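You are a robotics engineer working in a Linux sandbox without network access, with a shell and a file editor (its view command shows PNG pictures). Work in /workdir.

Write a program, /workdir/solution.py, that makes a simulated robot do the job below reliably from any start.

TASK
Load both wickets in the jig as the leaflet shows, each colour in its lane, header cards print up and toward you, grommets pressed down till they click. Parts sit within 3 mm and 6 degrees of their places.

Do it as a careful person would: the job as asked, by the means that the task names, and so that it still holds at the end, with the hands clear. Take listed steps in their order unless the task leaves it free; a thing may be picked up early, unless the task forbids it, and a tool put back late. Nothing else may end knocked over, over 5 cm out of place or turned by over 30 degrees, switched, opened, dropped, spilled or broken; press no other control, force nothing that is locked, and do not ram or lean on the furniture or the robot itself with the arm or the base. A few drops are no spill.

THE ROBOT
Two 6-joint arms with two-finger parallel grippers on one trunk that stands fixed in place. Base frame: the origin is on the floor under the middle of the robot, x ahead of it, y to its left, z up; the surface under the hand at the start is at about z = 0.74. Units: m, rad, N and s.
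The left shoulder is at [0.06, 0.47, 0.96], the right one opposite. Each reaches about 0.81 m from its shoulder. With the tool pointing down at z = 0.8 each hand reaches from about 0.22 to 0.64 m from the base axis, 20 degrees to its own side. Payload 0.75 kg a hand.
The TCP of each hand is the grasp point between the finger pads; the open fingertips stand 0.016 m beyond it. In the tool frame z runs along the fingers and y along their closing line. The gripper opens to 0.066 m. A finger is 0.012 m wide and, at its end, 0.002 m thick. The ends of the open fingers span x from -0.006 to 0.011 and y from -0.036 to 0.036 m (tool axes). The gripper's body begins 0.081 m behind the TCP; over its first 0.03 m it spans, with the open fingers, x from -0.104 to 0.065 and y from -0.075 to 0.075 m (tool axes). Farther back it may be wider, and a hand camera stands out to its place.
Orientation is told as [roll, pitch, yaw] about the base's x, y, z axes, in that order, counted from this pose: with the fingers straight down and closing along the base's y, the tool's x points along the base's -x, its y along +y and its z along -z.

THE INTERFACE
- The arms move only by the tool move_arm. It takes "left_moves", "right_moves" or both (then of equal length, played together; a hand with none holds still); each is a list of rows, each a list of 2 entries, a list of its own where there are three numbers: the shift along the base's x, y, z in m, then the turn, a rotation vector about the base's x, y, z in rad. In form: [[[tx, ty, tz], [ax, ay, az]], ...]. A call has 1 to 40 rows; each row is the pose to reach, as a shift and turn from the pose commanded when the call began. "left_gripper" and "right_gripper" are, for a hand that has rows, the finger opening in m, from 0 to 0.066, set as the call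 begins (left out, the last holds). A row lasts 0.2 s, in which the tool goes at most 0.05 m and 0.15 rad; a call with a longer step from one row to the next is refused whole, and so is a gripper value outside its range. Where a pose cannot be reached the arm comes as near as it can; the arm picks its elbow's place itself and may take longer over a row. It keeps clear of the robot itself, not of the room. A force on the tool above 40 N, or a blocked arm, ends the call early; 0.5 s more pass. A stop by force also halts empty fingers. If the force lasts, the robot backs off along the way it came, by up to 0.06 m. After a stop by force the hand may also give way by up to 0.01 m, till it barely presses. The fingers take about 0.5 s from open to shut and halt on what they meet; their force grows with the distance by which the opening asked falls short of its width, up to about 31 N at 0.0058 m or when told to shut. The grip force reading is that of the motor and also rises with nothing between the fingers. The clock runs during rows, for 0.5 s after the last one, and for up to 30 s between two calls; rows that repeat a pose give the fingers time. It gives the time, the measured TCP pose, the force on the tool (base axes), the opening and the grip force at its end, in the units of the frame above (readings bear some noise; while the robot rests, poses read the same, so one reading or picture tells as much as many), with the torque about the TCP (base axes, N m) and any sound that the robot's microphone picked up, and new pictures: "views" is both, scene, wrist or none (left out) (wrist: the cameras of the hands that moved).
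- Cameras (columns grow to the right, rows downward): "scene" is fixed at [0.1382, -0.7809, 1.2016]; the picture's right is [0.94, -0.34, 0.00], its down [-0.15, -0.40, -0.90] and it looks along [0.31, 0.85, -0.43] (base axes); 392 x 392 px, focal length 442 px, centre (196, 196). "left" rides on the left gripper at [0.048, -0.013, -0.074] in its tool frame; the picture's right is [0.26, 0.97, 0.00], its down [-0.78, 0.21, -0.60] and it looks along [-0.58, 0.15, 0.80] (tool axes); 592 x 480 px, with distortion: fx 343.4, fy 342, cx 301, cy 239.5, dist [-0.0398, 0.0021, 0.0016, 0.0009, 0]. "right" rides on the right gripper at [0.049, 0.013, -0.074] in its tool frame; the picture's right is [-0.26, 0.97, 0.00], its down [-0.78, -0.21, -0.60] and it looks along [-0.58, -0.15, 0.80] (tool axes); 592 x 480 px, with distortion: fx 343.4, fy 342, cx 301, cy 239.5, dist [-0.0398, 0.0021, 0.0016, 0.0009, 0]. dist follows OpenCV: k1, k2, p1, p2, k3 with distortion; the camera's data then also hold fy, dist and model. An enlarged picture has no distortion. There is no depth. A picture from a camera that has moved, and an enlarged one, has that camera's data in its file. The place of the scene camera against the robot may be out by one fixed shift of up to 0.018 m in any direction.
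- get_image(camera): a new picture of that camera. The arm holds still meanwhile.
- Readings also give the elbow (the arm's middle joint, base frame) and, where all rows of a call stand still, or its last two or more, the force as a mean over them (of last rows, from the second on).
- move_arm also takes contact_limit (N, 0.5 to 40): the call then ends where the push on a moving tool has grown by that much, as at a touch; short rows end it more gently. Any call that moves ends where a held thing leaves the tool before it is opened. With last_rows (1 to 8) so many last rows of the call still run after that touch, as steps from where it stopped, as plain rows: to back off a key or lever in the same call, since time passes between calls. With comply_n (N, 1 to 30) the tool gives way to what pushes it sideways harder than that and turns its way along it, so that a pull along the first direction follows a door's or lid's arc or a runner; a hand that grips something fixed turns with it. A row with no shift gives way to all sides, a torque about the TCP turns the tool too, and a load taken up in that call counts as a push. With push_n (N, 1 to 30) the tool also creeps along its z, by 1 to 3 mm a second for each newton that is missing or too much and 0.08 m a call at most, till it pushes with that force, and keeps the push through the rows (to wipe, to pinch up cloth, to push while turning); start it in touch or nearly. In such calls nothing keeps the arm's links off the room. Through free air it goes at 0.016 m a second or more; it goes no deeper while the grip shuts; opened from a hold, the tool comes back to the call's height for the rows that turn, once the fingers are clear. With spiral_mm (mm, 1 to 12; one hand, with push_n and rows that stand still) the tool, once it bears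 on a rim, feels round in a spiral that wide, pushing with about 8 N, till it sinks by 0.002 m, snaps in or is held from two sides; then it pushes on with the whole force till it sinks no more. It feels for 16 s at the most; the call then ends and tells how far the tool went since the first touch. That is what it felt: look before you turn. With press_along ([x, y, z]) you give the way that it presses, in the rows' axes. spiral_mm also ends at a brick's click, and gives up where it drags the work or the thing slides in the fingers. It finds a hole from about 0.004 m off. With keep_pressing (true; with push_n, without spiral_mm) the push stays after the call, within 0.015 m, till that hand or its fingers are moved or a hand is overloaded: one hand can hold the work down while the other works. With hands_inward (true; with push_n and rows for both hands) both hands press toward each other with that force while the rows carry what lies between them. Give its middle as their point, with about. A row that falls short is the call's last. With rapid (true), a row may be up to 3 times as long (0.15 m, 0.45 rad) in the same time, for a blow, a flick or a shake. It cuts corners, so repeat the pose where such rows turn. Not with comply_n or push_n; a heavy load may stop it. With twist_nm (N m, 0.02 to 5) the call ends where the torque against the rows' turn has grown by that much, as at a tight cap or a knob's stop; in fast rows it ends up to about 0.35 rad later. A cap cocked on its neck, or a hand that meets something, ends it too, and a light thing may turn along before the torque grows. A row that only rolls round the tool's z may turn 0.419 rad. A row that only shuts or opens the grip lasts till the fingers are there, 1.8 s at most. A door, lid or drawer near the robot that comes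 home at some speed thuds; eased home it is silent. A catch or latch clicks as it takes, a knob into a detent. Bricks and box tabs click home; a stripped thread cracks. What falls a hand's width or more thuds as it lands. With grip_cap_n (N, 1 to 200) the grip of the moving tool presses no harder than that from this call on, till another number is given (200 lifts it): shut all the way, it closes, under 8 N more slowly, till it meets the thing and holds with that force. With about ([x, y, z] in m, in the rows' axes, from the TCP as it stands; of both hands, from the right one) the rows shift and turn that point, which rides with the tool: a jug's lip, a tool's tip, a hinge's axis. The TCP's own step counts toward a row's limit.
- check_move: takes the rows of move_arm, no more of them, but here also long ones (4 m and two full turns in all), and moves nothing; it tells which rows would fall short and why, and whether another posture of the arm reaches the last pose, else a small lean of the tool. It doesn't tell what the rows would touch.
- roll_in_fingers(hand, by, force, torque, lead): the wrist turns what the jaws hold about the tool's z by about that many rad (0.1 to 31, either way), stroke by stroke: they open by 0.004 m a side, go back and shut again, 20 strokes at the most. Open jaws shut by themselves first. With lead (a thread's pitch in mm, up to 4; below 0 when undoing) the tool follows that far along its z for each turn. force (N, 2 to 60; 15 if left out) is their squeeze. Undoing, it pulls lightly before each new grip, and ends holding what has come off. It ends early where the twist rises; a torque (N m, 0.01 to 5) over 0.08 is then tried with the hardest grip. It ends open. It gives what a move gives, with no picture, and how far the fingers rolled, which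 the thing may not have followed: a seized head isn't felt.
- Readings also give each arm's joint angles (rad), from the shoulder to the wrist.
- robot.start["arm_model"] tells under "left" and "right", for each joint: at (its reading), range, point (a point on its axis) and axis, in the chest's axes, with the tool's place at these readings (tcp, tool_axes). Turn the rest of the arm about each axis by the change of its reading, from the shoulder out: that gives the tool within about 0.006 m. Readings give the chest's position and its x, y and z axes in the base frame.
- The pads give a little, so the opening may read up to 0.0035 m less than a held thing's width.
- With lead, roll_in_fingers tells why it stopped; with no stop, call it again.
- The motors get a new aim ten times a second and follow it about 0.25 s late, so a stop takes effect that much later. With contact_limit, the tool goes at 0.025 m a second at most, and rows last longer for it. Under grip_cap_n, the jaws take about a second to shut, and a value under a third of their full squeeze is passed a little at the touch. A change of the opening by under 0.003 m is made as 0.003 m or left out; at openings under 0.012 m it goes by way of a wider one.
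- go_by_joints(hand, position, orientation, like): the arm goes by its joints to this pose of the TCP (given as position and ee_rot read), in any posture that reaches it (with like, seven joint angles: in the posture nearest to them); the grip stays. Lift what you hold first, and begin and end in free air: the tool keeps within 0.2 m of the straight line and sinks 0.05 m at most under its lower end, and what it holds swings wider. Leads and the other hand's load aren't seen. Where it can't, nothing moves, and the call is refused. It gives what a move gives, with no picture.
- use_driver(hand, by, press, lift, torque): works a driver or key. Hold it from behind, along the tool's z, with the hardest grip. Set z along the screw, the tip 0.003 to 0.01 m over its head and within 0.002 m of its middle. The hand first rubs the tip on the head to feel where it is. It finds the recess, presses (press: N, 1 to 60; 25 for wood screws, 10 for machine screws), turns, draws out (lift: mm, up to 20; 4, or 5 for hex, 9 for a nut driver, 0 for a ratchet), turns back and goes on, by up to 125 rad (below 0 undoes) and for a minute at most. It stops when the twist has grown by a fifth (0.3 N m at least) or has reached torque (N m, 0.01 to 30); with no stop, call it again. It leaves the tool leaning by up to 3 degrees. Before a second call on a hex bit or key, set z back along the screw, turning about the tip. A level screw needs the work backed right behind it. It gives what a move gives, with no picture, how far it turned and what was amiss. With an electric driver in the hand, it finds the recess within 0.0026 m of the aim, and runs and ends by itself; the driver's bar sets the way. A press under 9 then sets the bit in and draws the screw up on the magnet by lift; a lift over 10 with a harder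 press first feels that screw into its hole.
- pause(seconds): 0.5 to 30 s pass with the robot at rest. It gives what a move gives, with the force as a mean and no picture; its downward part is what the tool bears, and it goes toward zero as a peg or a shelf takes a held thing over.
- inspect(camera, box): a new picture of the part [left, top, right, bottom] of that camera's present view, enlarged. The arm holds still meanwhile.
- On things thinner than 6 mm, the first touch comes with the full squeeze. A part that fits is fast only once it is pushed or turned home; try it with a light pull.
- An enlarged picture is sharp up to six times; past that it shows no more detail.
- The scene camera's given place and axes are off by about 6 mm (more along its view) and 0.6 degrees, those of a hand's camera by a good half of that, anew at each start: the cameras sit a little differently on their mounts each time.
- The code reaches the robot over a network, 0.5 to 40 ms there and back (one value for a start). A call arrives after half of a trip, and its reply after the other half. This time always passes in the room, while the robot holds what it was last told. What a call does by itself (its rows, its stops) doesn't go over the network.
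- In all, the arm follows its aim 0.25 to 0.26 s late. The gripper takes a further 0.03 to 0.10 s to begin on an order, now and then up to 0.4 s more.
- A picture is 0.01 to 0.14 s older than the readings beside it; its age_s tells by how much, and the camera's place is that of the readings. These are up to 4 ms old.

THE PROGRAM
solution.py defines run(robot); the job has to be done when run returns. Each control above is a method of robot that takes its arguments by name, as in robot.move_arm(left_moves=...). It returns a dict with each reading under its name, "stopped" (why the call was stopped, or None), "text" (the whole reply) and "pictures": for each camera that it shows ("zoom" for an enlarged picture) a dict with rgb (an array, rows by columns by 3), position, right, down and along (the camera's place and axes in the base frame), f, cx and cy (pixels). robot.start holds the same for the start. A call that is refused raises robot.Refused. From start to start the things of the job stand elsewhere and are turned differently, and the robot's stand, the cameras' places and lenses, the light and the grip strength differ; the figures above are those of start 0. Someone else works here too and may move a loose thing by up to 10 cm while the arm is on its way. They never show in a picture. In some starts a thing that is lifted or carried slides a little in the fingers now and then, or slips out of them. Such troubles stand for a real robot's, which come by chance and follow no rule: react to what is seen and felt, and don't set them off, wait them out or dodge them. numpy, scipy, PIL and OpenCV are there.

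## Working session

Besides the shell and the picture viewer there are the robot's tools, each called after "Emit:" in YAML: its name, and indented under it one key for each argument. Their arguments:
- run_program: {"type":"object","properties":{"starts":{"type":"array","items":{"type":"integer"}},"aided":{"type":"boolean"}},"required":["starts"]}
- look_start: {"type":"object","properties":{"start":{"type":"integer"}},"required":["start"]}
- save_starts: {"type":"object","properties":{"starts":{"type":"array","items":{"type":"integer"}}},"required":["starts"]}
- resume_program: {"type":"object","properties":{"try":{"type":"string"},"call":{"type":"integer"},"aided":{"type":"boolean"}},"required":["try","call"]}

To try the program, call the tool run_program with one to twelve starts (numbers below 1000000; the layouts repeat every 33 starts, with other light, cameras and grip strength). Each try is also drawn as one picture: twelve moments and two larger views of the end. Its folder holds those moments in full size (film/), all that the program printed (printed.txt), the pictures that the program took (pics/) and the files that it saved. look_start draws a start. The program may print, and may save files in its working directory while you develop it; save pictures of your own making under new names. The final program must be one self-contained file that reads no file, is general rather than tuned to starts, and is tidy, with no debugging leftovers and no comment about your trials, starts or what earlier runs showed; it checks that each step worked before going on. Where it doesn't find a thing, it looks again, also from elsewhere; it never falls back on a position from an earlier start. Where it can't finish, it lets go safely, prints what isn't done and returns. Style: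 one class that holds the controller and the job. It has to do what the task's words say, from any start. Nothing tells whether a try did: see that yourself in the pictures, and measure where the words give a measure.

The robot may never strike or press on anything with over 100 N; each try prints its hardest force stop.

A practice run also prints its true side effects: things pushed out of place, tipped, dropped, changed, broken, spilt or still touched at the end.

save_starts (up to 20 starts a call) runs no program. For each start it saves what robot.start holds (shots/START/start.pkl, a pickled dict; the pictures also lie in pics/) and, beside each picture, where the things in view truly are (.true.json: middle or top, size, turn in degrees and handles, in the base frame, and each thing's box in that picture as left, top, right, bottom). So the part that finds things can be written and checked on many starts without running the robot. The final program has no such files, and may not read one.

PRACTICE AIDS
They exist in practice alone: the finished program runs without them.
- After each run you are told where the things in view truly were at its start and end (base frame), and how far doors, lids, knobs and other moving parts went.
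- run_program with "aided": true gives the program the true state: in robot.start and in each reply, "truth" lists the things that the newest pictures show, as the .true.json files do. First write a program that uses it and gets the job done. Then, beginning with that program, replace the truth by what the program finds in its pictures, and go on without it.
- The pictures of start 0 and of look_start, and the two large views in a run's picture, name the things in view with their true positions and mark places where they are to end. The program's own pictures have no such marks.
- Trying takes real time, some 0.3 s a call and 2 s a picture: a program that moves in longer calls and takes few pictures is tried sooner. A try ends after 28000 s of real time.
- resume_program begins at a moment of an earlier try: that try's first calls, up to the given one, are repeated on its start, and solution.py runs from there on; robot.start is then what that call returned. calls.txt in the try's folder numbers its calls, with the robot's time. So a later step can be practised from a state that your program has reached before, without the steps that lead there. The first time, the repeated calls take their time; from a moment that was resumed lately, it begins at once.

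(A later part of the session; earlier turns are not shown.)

```bash
cd /workdir; sed -n 1420,1760p dev/core.py
```

```text
    def loose(self, kind):
        """The parts of a kind that aren't placed yet, from right to left."""
        return sorted((thing for thing in self.of_kind(kind) if not thing.placed), key=lambda thing: thing.pose[1, 3])

    def choose(self, place):
        """The route of the loose part that suits a place: one that is astray, else the one on the same side."""
        things = self.loose(place.kind)
        if not things:
            raise Trouble(f"no {place.kind} was found")
        rank = sum(other.kind == place.kind and not other.thing and other.pose[1, 3] < place.pose[1, 3]
                   for other in self.places)
        for thing in things:
            if thing.kind == "grommet" and thing.pose[2, 2] < 0.5:  # it lies on its side, so either end may come up
                cost, pose = self.plan(thing, place).cost, thing.pose
                thing.pose = pose @ frame((0, 0, BOXES["grommet"][1, 2]), (np.pi, 0, 0))
                thing.pose = pose if cost < self.plan(thing, place).cost else thing.pose
        routes = [self.plan(thing, place) for thing in things]
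        costs = [length(thing.pose[:3, 3] - place.pose[:3, 3]) if place.kind in WADS else 10 * abs(n - rank)
                 for n, thing in enumerate(things)]
        costs = [cost + min(route.cost, 30) - 50 * route.thing.astray for route, cost in zip(routes, costs)]
        return routes[np.argmin(costs)]

    def far_grommet(self):
        """A route that brings near a grommet which the loaded jig would put out of easy reach, or None."""
        later, holds = solids_of(self.places[:-4]), self.holds("grommet")
        for thing, place in zip(self.loose("grommet"), sorted(self.places[-4:], key=lambda place: place.pose[1, 3])):
            now = self.solids(without=[thing])
            then = np.concatenate([now, later])
            if self.grasp_for(thing, holds, then).cost > self.grasp_for(thing, holds, now).cost + 0.5:
                route = self.plan(thing, place, later)
                if route.cost < np.inf:
                    return route
        return None

    def via(self, arm, kind, spots, holds, costs, solids):
        """The costs of the holds with the strain at each spot added; only the cheapest holds are tried."""
        upright = -(spots[0] @ holds.poses)[:, 2, 2] > np.cos(MOST_LEAN)
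        tried = np.argsort(np.where(upright, costs, np.inf))[:40]
        total = np.full((len(spots), len(costs)), np.inf)
        some = Record(poses=holds.poses[tried], widths=holds.widths[tried])
        total[:, tried] = costs[tried] + self.strain(arm, kind, spots, some, solids)
        return total

    # ---------------------------------------------------------------- handling

    def go_over(self, arm, pose, opening=None):
        """Travels to a tool pose in free air."""
        self.take_turn(arm)
        self.travel(arm, self.joints_for(arm, pose)[0], opening)

    def widest(self, pose, least):
        """The widest opening, which hides the least from the camera, for which there is room at a tool pose."""
        for opening in (OPEN, 0.045, 0.03):
            if opening > least and self.clearance(pose[None], self.hand_spheres(opening), self.solids())[0] > 0.006:
                return opening
        return least

    def measure(self, thing, view, doubt):
        """Measures a resting thing anew. False if it doesn't show where it was, None if that place is hidden."""
        fit = self.fit_resting(thing.kind, thing.pose, [view], doubt, [thing])
        if fit.count < 15:
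            return None
        if fit.support < (0.4 if self.is_plainly_grommet(thing.kind, fit) else 0.6 if fit.colour > 0.4 else 0.75):
            return False
        thing.pose = fit.pose
        return True

    def confirm(self, arm, thing, doubt):
        """Measures a part with the hand's camera, or strikes it; a stray grommet may be hidden. Returns the view."""
        view = self.look(arm)
        shows = self.measure(thing, view, doubt)
        if not (shows or shows is None and thing.kind == "grommet" and thing.astray):
            self.forget(thing)
            raise Trouble(f"the {thing.kind} isn't where it was")
        return view

    @staticmethod
    def shows_print(view, header):
        """Whether a header's top is mottled along its line of print."""
        spots = grid(np.linspace(-0.018, -0.014, 5), np.linspace(-0.018, 0.018, 73), [BOXES["header"][1, 2]])
        pixels = project(view, apply(inverse(view.camera) @ header.pose, spots)).reshape(5, -1, 2)
        shades, shown = np.log(sample(view.image, pixels)[..., 0] + 4), sample(view.free, pixels) > 0.9
        if shown.mean() < 0.2:
            raise Trouble("a header's face doesn't show")
        return np.percentile(abs(shades - cv2.blur(shades, (9, 1)))[shown], 60) > 0.022

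    def reach(self, route):
        """Measures a part from close by and brings the fingers to its hold, but no deeper than what lies under them."""
        arm, thing, hold = route.arm, route.thing, route.hold
        if route.cost == np.inf:
            self.forget(thing)
            raise Trouble(f"the {thing.kind} can't be reached")
        clear = apply(thing.pose, corners(BOXES[thing.kind]))[:, 2].max() - apply(thing.pose @ hold, TIP)[2] + 0.02
        opening = self.widest(raised(thing.pose @ hold, clear), self.gape(route.width))
        self.go_over(arm, raised(thing.pose @ hold, clear + 0.01), opening)
        for doubt in (0.003, 0.001):
            self.settle(arm, raised(thing.pose @ hold, clear))
            view = self.confirm(arm, thing, doubt)
        if thing.kind == "header" and not thing.blank and not self.shows_print(view, thing):
            thing.blank = True
            raise Trouble("a header lies print down")
        standoff = self.standoff(thing.pose @ hold, self.gape(route.width), self.solids())[0] - 0.0005
        overreach = self.overreach(thing.kind, thing.pose @ hold, route.width, self.solids(without=[thing]))[0]
        pose = raised(thing.pose @ hold, max(standoff, overreach))
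        self.set_fingers(arm, self.gape(route.width))
        self.approach(arm, raised(pose, 0.005), TIP, 0.0008)
        self.sink(arm, pose, TIP)

    def grasp(self, route):
        """Shuts the fingers on a part."""
        arm, thing = route.arm, route.thing
        self.reach(route)
        self.misses += 1
        self.set_fingers(arm, 0, SQUEEZE.get(thing.kind, 12))
        for _ in range(3):
            if arm.opening > route.width + 0.002:  # the fingertips drag on what lies under them
                self.nod(arm, 0.0007)
        if thing.kind not in SQUEEZE:
            self.set_fingers(arm, 0)
        least = 0.012 if thing.kind == "grommet" else route.width  # a grommet may turn between the pads
        if not least - 0.0045 < arm.opening < route.width + 0.002:
            self.forget(thing)
            raise Trouble(f"the fingers missed the {thing.kind}")
        arm.grip = inverse(self.tool(arm)) @ thing.pose
        arm.grip[1, 3] = inverse(route.hold)[1, 3]
        arm.held, arm.width = thing, arm.opening

    def ways_out(self, thing, fixed):
        """Level shifts clear of the fixed solids: first those after which a part is best taken, then into the open."""
        kind, holds = thing.kind, self.holds(thing.kind)
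        pose = levelled(kind, thing.pose) if kind in FLAT else thing.pose
        shifts = grid(np.linspace(-0.04, 0.04, 9), np.linspace(-0.04, 0.04, 9), [0])
        spheres = self.part_spheres(kind, pose)
        stages = [frame(share * shifts + (0, 0, 0.001)) for share in (0, 0.2, 0.5, 0.8, 1.1)]
        gaps, all_gaps = (np.array([self.clearance(stage, spheres, solids, floor=-1) for stage in stages])
                          for solids in (fixed, self.solids(without=[thing])))
        ends = frame(0.7 * shifts) @ pose
        costs = holds.costs + np.minimum(*(self.strain(arm, kind, ends, holds, fixed) for arm in self.arms))
        if kind in CARDS:
            costs += FLUSH * (self.overreach(kind, ends[:, None] @ holds.poses, holds.widths, fixed) > 0)
        costs = costs.min(1) + 10 * length(shifts) + 2 * (all_gaps.min(0) < gaps.min(0) - 0.001)
        openness = 3 * np.minimum(gaps[-1], 0.03) + length(shifts) + self.random.random(len(shifts)) / 50
        costs = np.minimum(costs, 50 - openness)
        usable = (gaps.min(0) >= np.minimum(gaps[0], 0.0005)) & shifts.any(1)
        return shifts[usable][np.argsort(costs[usable])]

    @staticmethod
    def purchase(thing, way):
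        """Where the shut fingertips come down to move a part that way, and how far they go before it follows."""
        if thing.kind in FLAT:
            return apply(thing.pose, BOXES[thing.kind].mean(0) * (1, 1, 2)), 0.0
        if thing.kind == "grommet":
            return middle_of(thing.kind, thing.pose) - 0.016 * way - (0, 0, 0.003), 0.006
        along = way @ thing.pose[:3, 2]  # the wire is pushed by its bar or by the inside of a leg
        height, slack = (-0.011, 0.007) if along > 0.7 else (0.015, 0.007) if along < -0.7 else (0.035, 0.013)
        return apply(thing.pose, (0, 0, height)), slack

    def stroke(self, thing, shift):
        """The route of the shut fingertips that moves a part by a shift and keeps them off what is loaded."""
        way, solids = shift / length(shift), self.solids(without=[thing])
        spot, slack = self.purchase(thing, way)
        yaws, leans = np.radians(grid(np.arange(0, 360, 15), np.arange(-40, 41, 10))).T
        tools = frame(spot) @ spin(2, yaws) @ spin(1, -leans) @ DOWN @ frame(-TIP)
        stages = np.outer(np.linspace(0, 1, 5), shift + slack * way)
        heights = ground(spot + stages, solids)
        stages[:, 2] = np.minimum(heights - heights[0], 0)
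        gaps = self.clearance(frame(stages[:, None]) @ tools, self.hand_spheres(0), self.loaded(), floor=-1).min(0)
        costs = np.where(gaps > 0.002, 0.005 / np.maximum(gaps, 0.002), np.inf)
        pushes = Record(poses=inverse(thing.pose) @ tools, widths=np.zeros(len(tools)), costs=costs)
        return Record(**vars(self.grasp_for(thing, pushes, solids)), shift=shift, run_up=slack * way)

    def shove(self, route, light):
        """Drags a part that the fingers can't get round into the open, with their shut tips pressed down.

        The light things may be swept along; they are looked for anew.
        """
        arm, thing, self.misses = route.arm, route.thing, 0
        self.reach(route)
        start = frame(route.run_up) @ self.tool(arm)
        for _ in range(4):
            rest = self.miss(arm, frame(route.shift) @ start, TIP)[:3] * (1, 1, 0) @ arm.base[:3, :3]
            if length(rest) > 0.005 and np.hypot(*self.reply[arm.side + "_wrist_force"][:2]) < 16:
                rows = [[(share * rest).tolist(), [0, 0, 0]] for share in np.clip(np.linspace(-0.3, 1, 20), 0, 1)]
                self.read(self.robot.move_arm(**{arm.side + "_moves": rows}, push_n=4))
        self.anchor(arm)
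        thing.pose = frame(self.miss(arm, start, TIP)[:3] * (-1, -1, 0)) @ thing.pose
        self.let_go(arm)
        for other in light:
            spheres = self.part_spheres(other.kind, np.eye(4))
            if self.clearance(other.pose[None], spheres, solids_of([thing]), floor=-1) < 0:
                self.forget(other)
        self.confirm(arm, thing, 0.01)

    def pick(self, route):
        """Takes a part up and measures how it sits in the fingers."""
        self.grasp(route)
        self.rise(route.arm, 0.035, 0.005)
        self.check_grip(route.arm, self.look(route.arm))
        self.misses = 0

    def leg_pivots(self, arm):
        """Frames on the held wicket's legs where the fingers pinch them."""
        _, aside, height = apply(inverse(arm.grip), TIP)
        return [arm.held.pose @ frame((0, y, height)) for y in (LEG_Y, -LEG_Y) if abs(y - aside) < 1.5 * LEG_Y]

    def check_twist(self, arm, view):
        """Notes it if a wicket has twisted between the pads. The greyness of its bar sets that off from the jig."""
        thing, (red, blue, _) = arm.held, self.tints(view)
        greyness = 300 * np.maximum(1 - np.hypot(red - GREY[0], blue - GREY[1]) / 0.35, 0)
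        view = Record(**{**vars(view), "image": np.dstack([view.image[..., ::2], greyness])})
        fits = [self.locate("wicket", thing.pose, [view], TWISTED, pivot, [thing]) for pivot in self.leg_pivots(arm)]
        fit = max(fits, key=lambda fit: fit.support)
        if fit.support > 0.7 and abs(twist(inverse(thing.pose) @ fit.pose)[5]) > 0.035:
            thing.pose, arm.grip = fit.pose, inverse(self.tool(arm, view.q)) @ fit.pose

    def check_grip(self, arm, view):
        """Measures how the held part sits in the fingers; where it has slid far, the fit is repeated from there.

        The least slip is believed unless a greater one fits clearly better, since distances show poorly.
        """
        thing, tool = arm.held, self.tool(arm, view.q)
        wire, rubber = thing.kind == "wicket", thing.kind == "grommet"
        force = self.reply[arm.side + "_grip_force"] * rubber
        if wire and arm.width > LEG_Y:
            self.check_twist(arm, view)
        for _ in range(3):
            squash = inverse(arm.grip) @ np.diag([1, 1 - SQUASH * force, 1, 1]) @ arm.grip
            slips = [(spread, tool @ frame(TIP)) for spread in (STEADY, COCKED if rubber else SLID)]
            if wire and arm.width < LEG_Y:  # held by one leg, it most likely twists about that
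                slips.insert(0, (TWISTED, self.leg_pivots(arm)[0]))
            fits = [self.locate(thing.kind, thing.pose @ squash, [view], *slip, [thing]) for slip in slips]
            scores = [(fit.support - 0.5) * min(fit.count / max(fits[0].count, 1), 1) for fit in fits]
            fit = fits[0] if scores[0] + (0.06 if wire else 0.02) > max(scores) else fits[np.argmax(scores)]
            if fit.support < 0.5:
                raise Trouble(f"the {thing.kind} doesn't show in the fingers")
            last, thing.pose = thing.pose, fit.pose @ np.linalg.inv(squash)
            arm.grip, slip = inverse(tool) @ thing.pose, twist(inverse(last) @ thing.pose)
            if fit is fits[0] or length(slip[:3]) < 0.005 and length(slip[3:]) < 0.07:
                return

    def lower(self, arm, pose):
        """Brings the held part to just over a pose, as near as the fingertips allow. Tells how far it fell short."""
        tips = apply(pose @ inverse(arm.grip), finger_blocks(arm.opening)[:2].reshape(-1, 3))
        bottom = apply(pose, corners(BOXES[arm.held.kind]))[:, 2].min()
        pose = raised(pose, max(bottom - tips[:, 2].min(), 0)) @ inverse(arm.grip)
        middle = apply(arm.grip, BOXES[arm.held.kind].mean(0))
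        self.glide(arm, raised(pose, 0.003), 0.004)
        for _ in range(6):
            self.trim(arm, pose, middle, 0.0007, 5)
            if self.miss(arm, pose, middle)[2] > -0.002:
                break
            self.nod(arm, -0.002)
        return -self.miss(arm, pose, middle)[2]

    def press(self, arm, pose):
        """Pushes the held grommet down on its line, harder step by step, and tells whether it snapped home."""
        point, snaps = arm.grip[:3, 3], self.snaps
        push = -2 * self.jacobian(arm, arm.q, point)[2] / STIFFNESS  # 2 N more
        self.set_fingers(arm, 0)
        for _ in range(20):
            self.follow(arm, [arm.command + push + self.correction(arm, pose, point)] * 2, 0.004)
            if self.snaps > snaps or self.reply[arm.side + "_wrist_force"][2] > 32:
                break
        self.relax(arm)
        self.trim(arm, pose, point, 0.0005, 6)
        return self.snaps > snaps

    def let_go(self, arm):
        """Opens the fingers and draws them up clear of the part."""
        arm.held, arm.stopped = None, False
        self.set_fingers(arm, self.gape(arm.opening + 0.002))
        self.nod(arm, 0.006)
        self.rise(arm, 0.045)
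        self.set_fingers(arm, self.widest(self.tool(arm), min(arm.opening, OPEN)))

    def put_down(self, arm, spot):
        """Puts the held part down at a free spot."""
        self.go_over(arm, raised(spot, 0.03) @ inverse(arm.grip))
        view = self.look(arm)
        with suppress(Trouble):
            self.check_grip(arm, view)
        self.settle(arm, raised(spot, 0.012) @ inverse(arm.grip))
        self.lower(arm, spot)
        thing = arm.held
        self.let_go(arm)
        thing.pose, thing.astray = spot, True
        if thing.kind in FLAT and spot[2, 2] < 0:  # it topples, and has to be found anew
            self.forget(thing)
        else:
            self.confirm(arm, thing, 0.002)

    def set_aside(self, arm):
        """Puts the held part down wherever it can be taken up afresh."""
        thing, solids = arm.held, self.solids(without=[arm.held])
        upright = thing.kind in FLAT or thing.kind == "grommet" and thing.pose[2, 2] > 0.7
        attitude = seats(thing.kind)[0] if upright else thing.pose
        spots, costs = self.spots(thing.kind, grounded(thing.kind, attitude), solids)
        hold = Record(poses=inverse(arm.grip)[None], widths=np.array([arm.opening]))
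        costs += self.strain(arm, thing.kind, spots, hold, solids)[:, 0]
        if np.min(costs, initial=np.inf) == np.inf:
            costs = length(spots[:, :3, 3] - thing.pose[:3, 3])
        self.rise(arm, max(0.1 - thing.pose[2, 3], 0))
        self.put_down(arm, spots[costs.argmin()])

    def measure_wicket(self, lane, view):
        """Measures how a wicket stands in its slot, from all views since it was last touched."""
        lane.views.append(view)
        guess, spread = lane.wicket.pose, (0.0007, 0.0005, 0.0007, 0.02, 0.04, 0.02)
        fit = self.locate("wicket", guess, lane.views, spread, guess, [lane.wicket])
        if fit.support > 0.5 and fit.count > 10:
            lane.wicket.pose = fit.pose

    def mouth(self, place, way):
        """The pose at which a part begins to go onto the legs or into the slot."""
        if place.kind == "wicket":
            return raised(place.pose, JIG_TOP - SLOT_FLOOR) @ way
        wicket = place.lane.wicket.pose
        turn = wrap(2 * heading(wicket)) / 2
        leg = (place.pose[1, 3] - place.lane.y) * np.sign(wicket[1, 1])
        return frame(apply(wicket, (0, leg, BOXES["wicket"][1, 2])), (0, 0, turn)) @ way

    def aim(self, arm, place, way):
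        """Holds the part where the camera sees it beside its target, measures both, and gives the mouth."""
        kind, mouth = place.kind, self.mouth(place, way)
        ahead = -(mouth @ inverse(arm.grip))[:3, 0] * (1, 1, 0)
        ahead /= length(ahead)
        if kind in FLAT:
            height = max(mouth[2, 3] - 0.014 - BOXES[kind][1, 2], place.pose[2, 3] + 0.012)
            beside = frame((0, 0, height - mouth[2, 3]) - 0.032 * ahead) @ mouth
        else:
            beside = frame(0.014 * ahead + (0, 0, 0.008)) @ mouth
        self.go_over(arm, raised(beside, mouth[2, 3] + 0.02 - beside[2, 3]) @ inverse(arm.grip))
        self.settle(arm, beside @ inverse(arm.grip))
        view = self.look(arm)
        self.check_grip(arm, view)
        if kind == "wicket":
            spread = (0.001, 0.001, 0.0007, 0.002, 0.002, 0.003)
            fit = self.locate("jig", np.eye(4), [view], spread, mouth, self.of_kind("jig"))
            return fit.pose @ mouth if fit.support > 0.6 else mouth
        self.measure_wicket(place.lane, view)
```

```bash
cd /workdir; sed -n 1760,2030p dev/core.py; cat dev/u9.py; cat dev/e17.py; cat dev/build.py
```

```text
        self.measure_wicket(place.lane, view)
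        mouth = self.mouth(place, way)
        self.rise(arm, mouth[2, 3] + 0.012 - arm.held.pose[2, 3])
        return mouth

    def thread(self, arm, mouth, depth):
        """Feeds the held part so deep through its mouth in short steps, on its line till it is guided or stalls."""
        pose, point = mouth @ inverse(arm.grip), arm.grip[:3, 3]
        self.settle(arm, raised(pose, 0.008), point)
        arc = arm.base[:3, :3] @ self.jacobian(arm, arm.q, point)[:3, 1]
        aimed = np.inf
        for _ in range(24):
            height = -self.miss(arm, pose, point)[2]
            if height < -depth or height > aimed + 0.009:
                return
            aimed = min(aimed, height) - 0.002
            if height > -0.002:
                line = frame(arc / arc[2] * (height + 0.001)) @ pose
                self.trim(arm, line, point, 0.0005 + 0.1 * max(height - 0.002, 0), 8 if height > 0.001 else 1)
            self.nod(arm, -0.002)

    def insert(self, arm, place, way):
        """Threads the held part onto the legs or into the slot.

        Where it stalls, the height of the touch tells how far the camera misjudged its distance, and it
        is tried again, a little to each side. A wicket's distance is so unsure that it has to go down fully.
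        A grommet that a stall has cocked in the fingers is given up, to be taken afresh.
        """
        wire, rubber, bias = place.kind == "wicket", place.kind == "grommet", np.zeros(3)
        depth, doubt = (0.011, 0.007) if wire else (0.006, 0 if rubber else 0.003)
        turned = [(0, 0, 1), (0, 0, -1)] if wire else []
        offsets = [(0, 0, 0), (0, 0, 0), *turned, (1, 0, 0), (-1, 0, 0), (0, 1, 0), (0, -1, 0), (2, 0, 0), (-2, 0, 0)]
        for _ in offsets:
            mouth, (ahead, aside, turn) = self.aim(arm, place, way), offsets[place.stalls % len(offsets)]
            offset = 0.0013 * self.tool(arm)[:3, :2] @ (ahead, aside) * (1, 1, 0)
            self.thread(arm, frame(bias + offset) @ mouth @ spin(2, 0.07 * turn), depth + max(bias[2], 0))
            place.lane.views = []
            view = self.look(arm)
            self.check_grip(arm, view)
            height, sight = (arm.held.pose - mouth)[2, 3], (arm.held.pose - view.camera)[:3, 3]
            if height < min(bias[2], 0) - 0.75 * depth and not (wire and self.lower(arm, place.pose @ way) > 0.008):
                return
            bias = sight / min(sight[2], -0.05) * np.clip(height + 0.0007, -doubt, doubt)
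            place.stalls += 1
            self.nod(arm, 0.012)
            self.rise(arm, 0.012)
            if rubber and arm.held.pose[2, 2] < np.cos(0.08):
                break
        raise Trouble(f"the {place.kind} doesn't go in")

    @staticmethod
    def is_threaded(thing, place):
        """Whether a part is on the legs, or in the slot, of an open place."""
        top = JIG_TOP - 0.003 if place.kind == "wicket" else LEG_TOP - 0.007
        play = 0.005 if place.kind == "grommet" else 0.007
        return (thing.kind == place.kind and not place.thing and thing.pose[2, 3] < top
                and thing.pose[2, 2] > 0.9 and length((thing.pose - place.pose)[:2, 3]) < play)

    @staticmethod
    def misfit(thing, place):
        """How far a part's middle is from where it belongs."""
        return length(middle_of(thing.kind, thing.pose) - middle_of(place.kind, place.pose))

    def seat(self, arm, place):
        """Lowers the threaded part home, presses a grommet till it snaps, lets go, and measures how it sits."""
        thing, poses = arm.held, place.pose @ self.ways(place.kind)
        pose = poses[np.argmin(abs(wrap(heading(poses) - heading(thing.pose))))]
        if thing.kind in FLAT and thing.pose[2, 2] < np.cos(0.1):  # it would jam on the legs unless levelled first
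            self.glide(arm, frame((thing.pose - pose)[:3, 3]) @ pose @ inverse(arm.grip), 0.004)
        shortfall = self.lower(arm, pose)
        if thing.kind == "grommet" and not thing.snapped:
            thing.snapped = self.press(arm, pose @ inverse(arm.grip))
        elif shortfall > 0.003:
            self.relax(arm)
        self.let_go(arm)
        thing.pose, place.tries = pose, place.tries + 1
        views = [self.look(arm), self.look_at(arm, middle_of(thing.kind, pose), 0.18, -0.7 * arm.outward, 0.1)]
        place.lane.views = [view for view in views if view]
        fit = self.fit_anyhow(thing.kind, pose, place.lane.views, 0.003 if thing.kind == "wicket" else 0.0015, [thing])
        if fit.support > 0.4:
            thing.pose = fit.pose
        elif not thing.snapped:
            self.forget(thing)
            raise Trouble(f"the {thing.kind} doesn't show in its place")
        if thing.kind == "wicket":
            place.lane.wicket = thing
        home = self.misfit(thing, place) < 0.0025 and thing.snapped == (thing.kind == "grommet")
        if home or place.tries >= 3:
            thing.placed, place.thing = True, thing

    # ---------------------------------------------------------------- the job

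    def read_lanes(self, views):
        """Lays out the places of all parts in the leaflet's order; the labels tell each lane's colour."""
        def blueness(y):
            shares = grid(np.linspace(0.1, 0.9, 5), np.linspace(0.1, 0.9, 9), [0])
            spots = LABEL[0] + shares * (LABEL[1] - LABEL[0]) + (0, y, 0)
            return sum(values_at(view, self.likeness(view, "blue") - self.likeness(view, "pink"), spots).sum()
                       for view in views)

        blue = max((LANE_Y, -LANE_Y), key=blueness)
        self.lanes = [Record(y=y, colour=colour, wicket=None, views=[]) for y, colour in zip((blue, -blue), WADS)]
        self.places, height = [], SLOT_FLOOR
        for layer in ("wicket", "backing", "wad", "wad", "header", "grommet"):
            for lane, leg in product(self.lanes, (LEG_Y, -LEG_Y) if layer == "grommet" else (0,)):
                kind = lane.colour if layer == "wad" else layer
                pose = frame((0, lane.y + leg, height))
                self.places.append(Record(kind=kind, lane=lane, pose=pose, thing=None, stalls=0, tries=0))
            height = JIG_TOP if layer == "wicket" else height + BOXES[kind][1, 2]

    def get_ready(self):
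        """Calibrates both arms and finds all things."""
        views = []
        for arm in self.arms:
            self.anchor(arm)
        for arm in self.arms:
            views += self.prepare_arm(arm) + self.overview(arm)
        self.add("pedestal", self.arms[0].base @ frame((0, 0, TABLE_Z)))
        self.read_lanes(views)
        self.find_leaflet(views)
        for y in (0, 0.15, -0.15):
            if not self.of_kind("leaflet"):
                views += self.look_round(np.array([0.1, y, 0]), 0.4, 0)
                self.find_leaflet(views)
        self.survey(views, TABLE, self.missing())
        self.check_holders()

    def recover(self):
        """Frees the hands after a trouble."""
        for arm in self.arms:
            if arm.held and not any(self.is_threaded(arm.held, place) for place in self.places):
                self.set_aside(arm)
            elif arm.opening < OPEN - 0.003 or arm.stopped:
                self.let_go(arm)

    def persist(self, step, *arguments):
        """Repeats a step till it tells that it is done; a posture in which it went wrong is shunned from then on."""
        self.misses = 0
        for _ in range(20):
            try:
                self.recover()
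                self.search()
                if step(*arguments):
                    return
            except self.failures as trouble:
                print("Trouble:", trouble)
                self.active.shunned.append(self.active.q)
        raise Trouble("too many troubles")

    def is_stubborn(self, thing):
        """Whether a stray part keeps escaping the fingers, so that it had better be moved first."""
        return thing.astray and thing.kind != "wicket" and self.misses >= 2

    def free(self, thing):
        """Brings a part that can't be taken to its place from where it lies into a better position."""
        route = self.grasp_for(thing, self.makeshift_holds(thing), self.solids(without=[thing]))
        light = [other for other in self.loose("grommet") if other is not thing]
        if route.cost > LAST_RESORT or self.is_stubborn(thing):
            for shift in self.ways_out(thing, self.solids(without=[thing, *light])):
                stroke = self.stroke(thing, shift)
                if stroke.cost < np.inf:
                    return self.shove(stroke, light)
        self.pick(route)
        self.set_aside(route.arm)

    def turn_over(self, thing):
        """Tips a header that lies print down past its edge to fall on its other face, or lays it ready for that."""
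        kind, holds, solids = thing.kind, self.holds(thing.kind), self.solids(without=[thing])
        holds.poses[holds.widths > 0.05, 0, 3] -= 0.007  # pinched below its middle, it topples the right way
        spots, cramped = self.spots(kind, seats(kind)[0], solids)
        spots, tipped = spots[np.argsort(cramped)[:400]], inverse(seats(kind)[0]) @ grounded(kind, spin(1, -1.9))
        goals = np.concatenate([raised(spots, height) for height in (0.015, 0.04)]) @ tipped
        picks = np.array([self.strain(arm, kind, thing.pose[None], holds, solids) for arm in self.arms])
        ends = np.array([self.strain(arm, kind, goals, holds, solids, 0.2, 1.3) for arm in self.arms])
        costs = picks + ends + 40 * goals[:, 2, 3:]
        if costs.min() == np.inf:
            stops = np.array([self.strain(arm, kind, spots, holds, solids) for arm in self.arms])
            costs, goals = picks + stops + (stops + ends.min(1, keepdims=True)).min((0, 2))[:, None], spots
        if costs.min() == np.inf:
            return self.free(thing)
        arm, goal, hold = np.unravel_index(costs.argmin(), costs.shape)
        self.pick(Record(cost=costs.min(), arm=self.arms[arm], thing=thing,
                         hold=holds.poses[hold], width=holds.widths[hold]))
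        self.put_down(self.arms[arm], goals[goal])

    def fetch_grommet(self):
        """Brings one far grommet near. True when there is none."""
        route = self.far_grommet()
        if route:
            self.pick(route)
            self.put_down(route.arm, route.spot)
        return not route

    def fill(self, place):
        """Does the next step toward having a part in a place. True when it is in."""
        for thing in self.loose(place.kind):
            if self.is_threaded(thing, place):
                if thing.kind in FLAT and self.misfit(thing, place) < 0.002:  # it has slipped right into its place
                    thing.placed, place.thing = True, thing
                else:
                    route = self.grasp_for(thing, self.holds(thing.kind), self.solids(without=[thing]))
                    self.grasp(route)
                    self.seat(route.arm, place)
                return thing.placed
        route = self.choose(place)
        if route.thing.blank:
            self.turn_over(route.thing)
        elif route.cost == np.inf or self.is_stubborn(route.thing):
            self.free(route.thing)
        elif route.spot is None:
            self.pick(route)
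            self.insert(route.arm, place, route.way)
            self.seat(route.arm, place)
        else:
            self.pick(route)
            self.put_down(route.arm, route.spot)
        return route.thing.placed

    def review(self):
        """Measures the uppermost parts, the headers and the grommets, once more."""
        for lane in self.lanes:
            target = np.array([-0.01, lane.y, 0.06])
            views = [self.look_at(self.nearest_arm(target), target, 0.2, yaw, -0.1) for yaw in (-0.6, 0.6)]
            views = [view for view in views if view]
            for place in self.places[-6:]:
                if place.lane is lane and views:
                    fit = self.fit_anyhow(place.kind, place.thing.pose, views, 0.0007, [place.thing])
                    if fit.support > 0.7 and fit.count > 30:
                        place.thing.pose = fit.pose
                    elif fit.support < 0.3 and fit.count > 30:
                        place.thing = None

    def report(self):
        """Prints what isn't done."""
        faults = [] if self.places else ["nothing is loaded"]
        for place in self.places:
            name = f"the {place.kind} at height {place.pose[2, 3]:.3f} m in the {place.lane.colour} lane"
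            if not place.thing:
                faults.append(f"{name} is missing")
            elif self.misfit(place.thing, place) > 0.003:
                faults.append(f"{name} is {1000 * self.misfit(place.thing, place):.0f} mm off")
            elif place.kind == "grommet" and not place.thing.snapped:
                faults.append(f"{name} didn't click")
        print("Not done: " + "; ".join(faults) if faults else "Done: both wickets are loaded.")

    def run(self):
        """Does the whole job and takes the hands away."""
        try:
            self.get_ready()
            for place in self.places:
                if place.kind != "grommet":
                    self.persist(self.fetch_grommet)
                self.persist(self.fill, place)
            self.review()
        except self.failures as trouble:
            print("Giving up:", trouble)
            with suppress(*self.failures):
                self.recover()
        for arm in self.arms:
            with suppress(*self.failures):
                self.park(arm)
        self.report()


def run(robot):
    WicketLoader(robot).run()
"""state for resuming 073_start405 with the header lying on the wad"""
import sys,base64,zlib; sys.path.insert(0,'/workdir/dev')
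from u1 import *
d=pickle.load(open('/tmp/st_074_start405_494.pkl','rb')); st=reply('074_start405',loadlog('074_start405')['log'],0)
d['start0']=dict(st,pictures={k:dict(p,rgb=np.zeros(p['rgb'].shape,'u1')) for k,p in st['pictures'].items()}); d.pop('reply'); d['misses']=0
for a in d['arms']: a.rectify=None; a.sightings=[]
head=max((t for t in d['things'] if t.kind=='header'),key=lambda t:t.pose[1,3]); d['things']=[t for t in d['things'] if t is not head]; d['last_seen']=np.array([-.01,.052,0])
open('/workdir/dev/state_405_lying.txt','w').write(base64.b64encode(zlib.compress(pickle.dumps(d))).decode())
m=module('e16'); job=m.Dev.__new__(m.Dev); job.__dict__.update(d); job.n=lambda:0; m.print=print
place=[p for p in job.places if not p.thing][0]
for x in (-.0175,-.022,-.026,-.032,-.04):
    t=job.add('header',m.frame((x,.052,.058))); t.astray=True; r=job.plan(t,place); print(x,m.desc(r))
    job.things.pop()
for x in (-.0175,-.022,-.032,-.06):
    t=job.add('header',m.frame((x,.052,.058))); t.astray=True
    w=job.ways_out(t,job.solids(without=[t])); print(x,(w[:5,:2]*1e3).tolist(),[round(job.stroke(t,s).cost,1) for s in w[:5]])
    job.things.pop()
VERBOSE = ('header',)
class Enough(BaseException): pass
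def experiment(job):
    old = job.recover; job.patience = 25
    for arm in job.arms: job.anchor(arm)
    def recover():
        if sum(x.startswith('Trouble') for x in LINES) > 6 or job.places[8].thing: raise Enough
        old()
    job.recover = recover
    with suppress(Enough): job.run()
    job.robot.get_image(camera='scene')
import sys
s=open('/workdir/dev/core.py').read()
if len(sys.argv)>1: s+=open('/workdir/dev/harness.py').read()+open(f'/workdir/dev/{sys.argv[1]}.py').read()
if len(sys.argv)>2: s+='\nSTATE=%r\n'%[open(f'/workdir/dev/state_{a}.txt').read() for a in sys.argv[2:]]
if len(sys.argv)>2: import os; s+='LAST=%s\n'%os.environ.get('LAST',-1)
compile(s,'solution.py','exec'); open('/workdir/solution.py','w').write(s); print('built',len(s.splitlines()),'lines')
```

```bash
cd /workdir; cp dev/final_v4.py solution.py; ls runs | tail -8; cat runs/077*/dev.txt | head -80; python dev/u9.py
```

```text
073_start409
073_start412
073_start416
073_start417
074_start405
075_start405
076_start405
077_start405
  [10] best_fit header 7s #0 0.78 0.81 0.62 0.83 0.94 0.36 0.95 0.42 0.58 0.72 -> 0.95
  [17] best_fit header 4s #10 0.46 0.66 0.46 0.64 0.90 0.60 0.43 0.99 0.38 0.42 -> 0.99
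  [17] FOUND header [-23.  52.  60.] y-1 t0 true[ 0.  1. -0.] y-1 t0
[17] PICK head r c13.1 y-0 l35 at(-1,0,1)
  [20] #21 fit_resti head s0.99 n135 c0.9 (0.1 0.2 -0.8|0.2 -0.1 -0.1)
  [22] #22 fit_resti head s0.99 n136 c0.9 (0.2 -0.0 0.1|0.0 -0.1 -0.0)
  [22] PRINT 0.099 1.00
  [32] shut 55.7 mm 10 N
  [34] #23 check_gri head s0.99 n132 c0.9 (0.1 -0.2 0.5|-0.1 -1.1 -0.0)
  [34] #24 check_gri head s0.99 n132 c0.9 (0.1 -0.3 0.5|-0.1 -1.1 -0.0)
  [42] #25 check_gri head s0.51 n130 c0.9 (1.5 0.4 3.9|-0.1 1.6 -0.2)
  [42] #26 check_gri head s0.99 n137 c0.9 (-2.0 -0.7 12.6|-0.1 -8.5 -0.5)
  [42] #27 check_gri head s1.00 n135 c0.9 (-0.0 -0.0 0.0|-0.0 0.0 -0.0)
  [42] #28 check_gri head s1.00 n135 c0.9 (-0.0 -0.0 0.0|-0.0 -0.0 0.0)
  [42] #29 measure_w wick s1.00 n2 c1.0 (-0.1 0.0 -0.5|0.2 -2.1 -0.1)
  [55] thread x12 (-0.3 -4.6 -15.5)
  [56] #30 check_gri head s0.50 n107 c0.1 (1.1 -1.5 0.5|0.8 1.6 -0.4)
  [56] #31 check_gri head s0.66 n86 c0.0 (1.2 0.6 -1.8|0.5 13.0 -0.7)
  [56] #32 check_gri head s0.71 n85 c0.0 (-1.0 0.3 0.4|-0.1 0.3 -0.1)
  [56] #33 check_gri head s0.72 n85 c0.0 (-1.8 0.6 0.6|0.0 0.6 -0.1)
  [62] lower x5 (-0.0 0.7 14.6) [-5.9, -6.7, 0.6]
  [69] #34 fit_anyho head s0.34 n128 c0.9 (-1.3 -1.6 -2.4|0.9 -1.8 0.9)
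Trouble: the header doesn't show in its place
  [77] #35 fit_anyho head s0.64 n39 c0.7 (-2.2 -0.2 -1.9|-0.7 -4.8 0.6)
  [77] #36 fit_anyho head s0.39 n125 c0.6 (1.2 -0.9 -4.7|4.3 4.7 -1.2)
  [77] #37 fit_anyho head s0.55 n161 c0.8 (-2.0 8.9 10.6|11.2 -8.6 0.6)
  [77] #38 fit_anyho head s0.36 n130 c0.9 (5.1 -10.6 -1.7|0.4 1.2 0.8)
  [77] #39 fit_anyho head s0.40 n114 c0.2 (-1.1 -0.4 1.0|0.4 8.2 -1.6)
  [77] #40 fit_anyho head s0.46 n105 c0.0 (-1.5 0.5 1.4|0.2 -1.6 0.7)
  [77] #41 fit_anyho head s0.48 n94 c0.0 (0.0 -2.8 0.8|0.1 0.7 -1.1)
  [77] #42 fit_anyho head s0.28 n87 c0.1 (-0.3 2.4 0.8|-0.1 -0.4 -1.1)
  [77] #43 fit_anyho head s0.52 n64 c0.3 (-1.6 2.2 0.1|-0.6 0.6 -5.2)
  [77] #44 fit_anyho head s0.40 n99 c0.1 (1.2 0.2 2.1|4.2 -2.9 -0.3)
  [77] #45 fit_anyho head s0.64 n151 c0.9 (-0.9 1.8 -2.7|4.0 -13.4 -1.4)
  [77] #46 fit_anyho head s0.56 n130 c0.9 (-0.4 -0.8 -4.6|-3.8 13.0 3.0)
  [77] #47 fit_anyho head s0.51 n104 c0.0 (-0.7 1.1 1.2|-0.3 0.0 0.7)
  [77] #48 fit_anyho head s0.37 n86 c0.2 (-1.0 -1.7 0.0|3.8 7.3 -2.2)
  [77] best_fit header 8s #35 0.64 0.39 0.55 0.36 0.40 0.46 0.48 0.28 0.52 0.40 0.64 0.56 0.51 0.37 -> 0.64
  [84] #49 fit_anyho head s0.38 n58 c0.5 (-0.8 0.0 -1.8|-0.2 -4.5 0.6)
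  [84] #50 fit_anyho head s0.32 n139 c0.5 (1.3 0.2 -1.3|3.4 5.7 -1.0)
  [84] #51 fit_anyho head s0.61 n242 c0.8 (-14.9 -1.7 5.5|-0.2 -16.5 0.6)
  [84] #52 fit_anyho head s0.38 n236 c0.8 (11.4 2.1 0.4|0.2 6.7 0.4)
  [84] #53 fit_anyho head s0.40 n254 c0.8 (0.7 0.3 0.5|0.5 -8.7 0.7)
  [84] #54 fit_anyho head s0.48 n251 c0.8 (0.3 3.6 8.8|0.9 10.9 0.6)
  [84] #55 fit_anyho head s0.69 n215 c0.9 (-0.6 0.6 -2.4|-7.7 -6.4 4.3)
  [84] #56 fit_anyho head s0.65 n211 c0.9 (0.7 -2.5 -3.9|7.7 6.5 4.5)
  [84] #57 fit_anyho head s0.76 n212 c0.9 (-0.2 -2.1 -1.3|-2.2 -15.5 -0.2)
  [84] #58 fit_anyho head s0.75 n223 c0.9 (-0.2 4.2 -3.9|2.2 15.6 -0.2)
  [84] #59 fit_anyho head s0.43 n248 c0.9 (-8.9 -0.8 6.4|5.1 6.1 7.3)
  [84] #60 fit_anyho head s0.45 n251 c0.9 (8.1 2.9 9.6|0.0 3.4 0.4)
  [84] best_fit header 5s #49 0.38 0.32 0.61 0.38 0.40 0.48 0.69 0.65 0.76 0.75 0.43 0.45 -> 0.76
  [84] #61 fit_resti head s0.32 n68 c0.7 (-0.9 0.3 -0.2|-0.0 -0.0 -0.8)
  [84] FOUND header [-7. 52. 79.] y2 t82 true[-18.   1.  17.] y1 t16
[84] PICK head r c10.7 y-0 l-40 at(-1,0,1) VIA(-128,-210,0,132)
  [89] #62 fit_resti head s0.42 n107 c1.0 (0.2 1.9 -2.1|-0.3 -0.0 -0.1)
Trouble: the header isn't where it was
  [96] #63 fit_anyho head s0.68 n41 c0.7 (-1.9 -0.7 -1.9|0.5 -5.4 1.3)
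  [96] #64 fit_anyho head s0.45 n124 c0.6 (0.8 -1.2 -5.1|2.8 4.2 -0.5)
  [96] #65 fit_anyho head s0.52 n163 c0.8 (-1.8 9.9 6.3|8.9 -3.8 0.6)
  [96] #66 fit_anyho head s0.41 n129 c0.8 (5.2 -9.1 4.7|-1.7 -4.0 0.6)
  [96] #67 fit_anyho head s0.43 n111 c0.4 (-2.1 0.9 0.6|1.2 8.4 -0.5)
  [96] #68 fit_anyho head s0.47 n109 c0.2 (-1.4 -0.1 0.9|-0.4 -1.5 0.4)
  [96] #69 fit_anyho head s0.34 n76 c0.5 (-0.2 -0.6 0.6|-1.0 -0.1 -1.2)
  [96] #70 fit_anyho head s0.26 n70 c0.4 (-2.4 -0.0 -1.2|3.5 8.9 0.1)
  [96] #71 fit_anyho head s0.42 n117 c0.3 (1.0 -0.2 1.3|2.2 1.4 0.3)
  [96] #72 fit_anyho head s0.45 n114 c0.3 (-1.3 -1.2 1.8|-1.7 -0.9 0.5)
  [96] #73 fit_anyho head s0.49 n65 c0.4 (-1.0 0.7 0.2|-1.3 1.1 -3.5)
  [96] #74 fit_anyho head s0.53 n76 c0.1 (3.3 0.8 0.8|0.5 -1.4 0.5)
  [96] #75 fit_anyho head s0.28 n82 c0.4 (-2.7 0.9 0.3|2.7 11.3 0.3)
  [96] #76 fit_anyho head s0.48 n98 c0.2 (0.7 -2.7 1.4|-1.1 -4.4 -0.4)
  [96] best_fit header 7s #63 0.68 0.45 0.52 0.41 0.43 0.47 0.34 0.26 0.42 0.45 0.49 0.53 0.28 0.48 -> 0.68
  [103] #77 fit_anyho head s0.13 n77 c0.5 (-1.4 0.2 2.2|-3.9 4.9 1.8)
  [103] #78 fit_anyho head s0.23 n145 c0.5 (0.2 0.6 4.7|-0.2 -7.1 -1.4)
  [103] #79 fit_anyho head s0.42 n274 c0.7 (-8.3 0.2 9.1|0.8 -8.6 0.6)
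  [103] #80 fit_anyho head s0.62 n286 c0.8 (10.2 -0.1 9.0|0.3 9.8 1.0)
  [103] #81 fit_anyho head s0.29 n261 c0.8 (-0.8 -0.2 0.6|-0.3 12.1 2.4)
  [103] #82 fit_anyho head s0.25 n189 c0.7 (-0.1 3.8 2.3|2.2 -13.7 1.3)
  [103] #83 fit_anyho head s0.45 n237 c0.7 (-0.2 0.4 -0.3|0.0 -13.9 0.3)
  [103] #84 fit_anyho head s0.46 n241 c0.9 (0.3 1.1 -1.3|-0.2 10.4 0.2)
  [103] #85 fit_anyho head s0.39 n233 c0.7 (-2.3 -3.2 -1.4|-0.1 -14.2 5.2)
-0.0175 head r c13.1 y-0 l35 at(-1,0,1)
-0.022 head r c13.0 y-0 l35 at(-1,0,1)
-0.026 head r c12.9 y-0 l35 at(-1,0,1)
-0.032 head r c12.8 y-0 l35 at(-1,0,1)
-0.04 head r c12.7 y-0 l35 at(-1,0,1)
-0.0175 [[-30.0, -40.0], [-40.0, -40.0], [-20.0, -40.0], [-30.0, -30.0], [-40.0, -30.0]] [np.float64(inf), np.float64(inf), np.float64(inf), np.float64(inf), np.float64(inf)]
-0.022 [[-30.0, -40.0], [-20.0, -40.0], [-30.0, -30.0], [-40.0, -40.0], [-40.0, -30.0]] [np.float64(inf), np.float64(inf), np.float64(inf), np.float64(inf), np.float64(inf)]
-0.032 [[-20.0, -30.0], [-30.0, -30.0], [-20.0, -40.0], [-30.0, -40.0], [-30.0, -20.0]] [np.float64(inf), np.float64(inf), np.float64(inf), np.float64(inf), np.float64(2.6)]
-0.06 [[-10.000000000000002, -10.000000000000002], [-10.000000000000002, -20.0], [0.0, -10.000000000000002], [-20.0, -30.0], [-20.0, -20.0]] [np.float64(2.3), np.float64(2.3), np.float64(2.3), np.float64(inf), np.float64(2.3)]
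```

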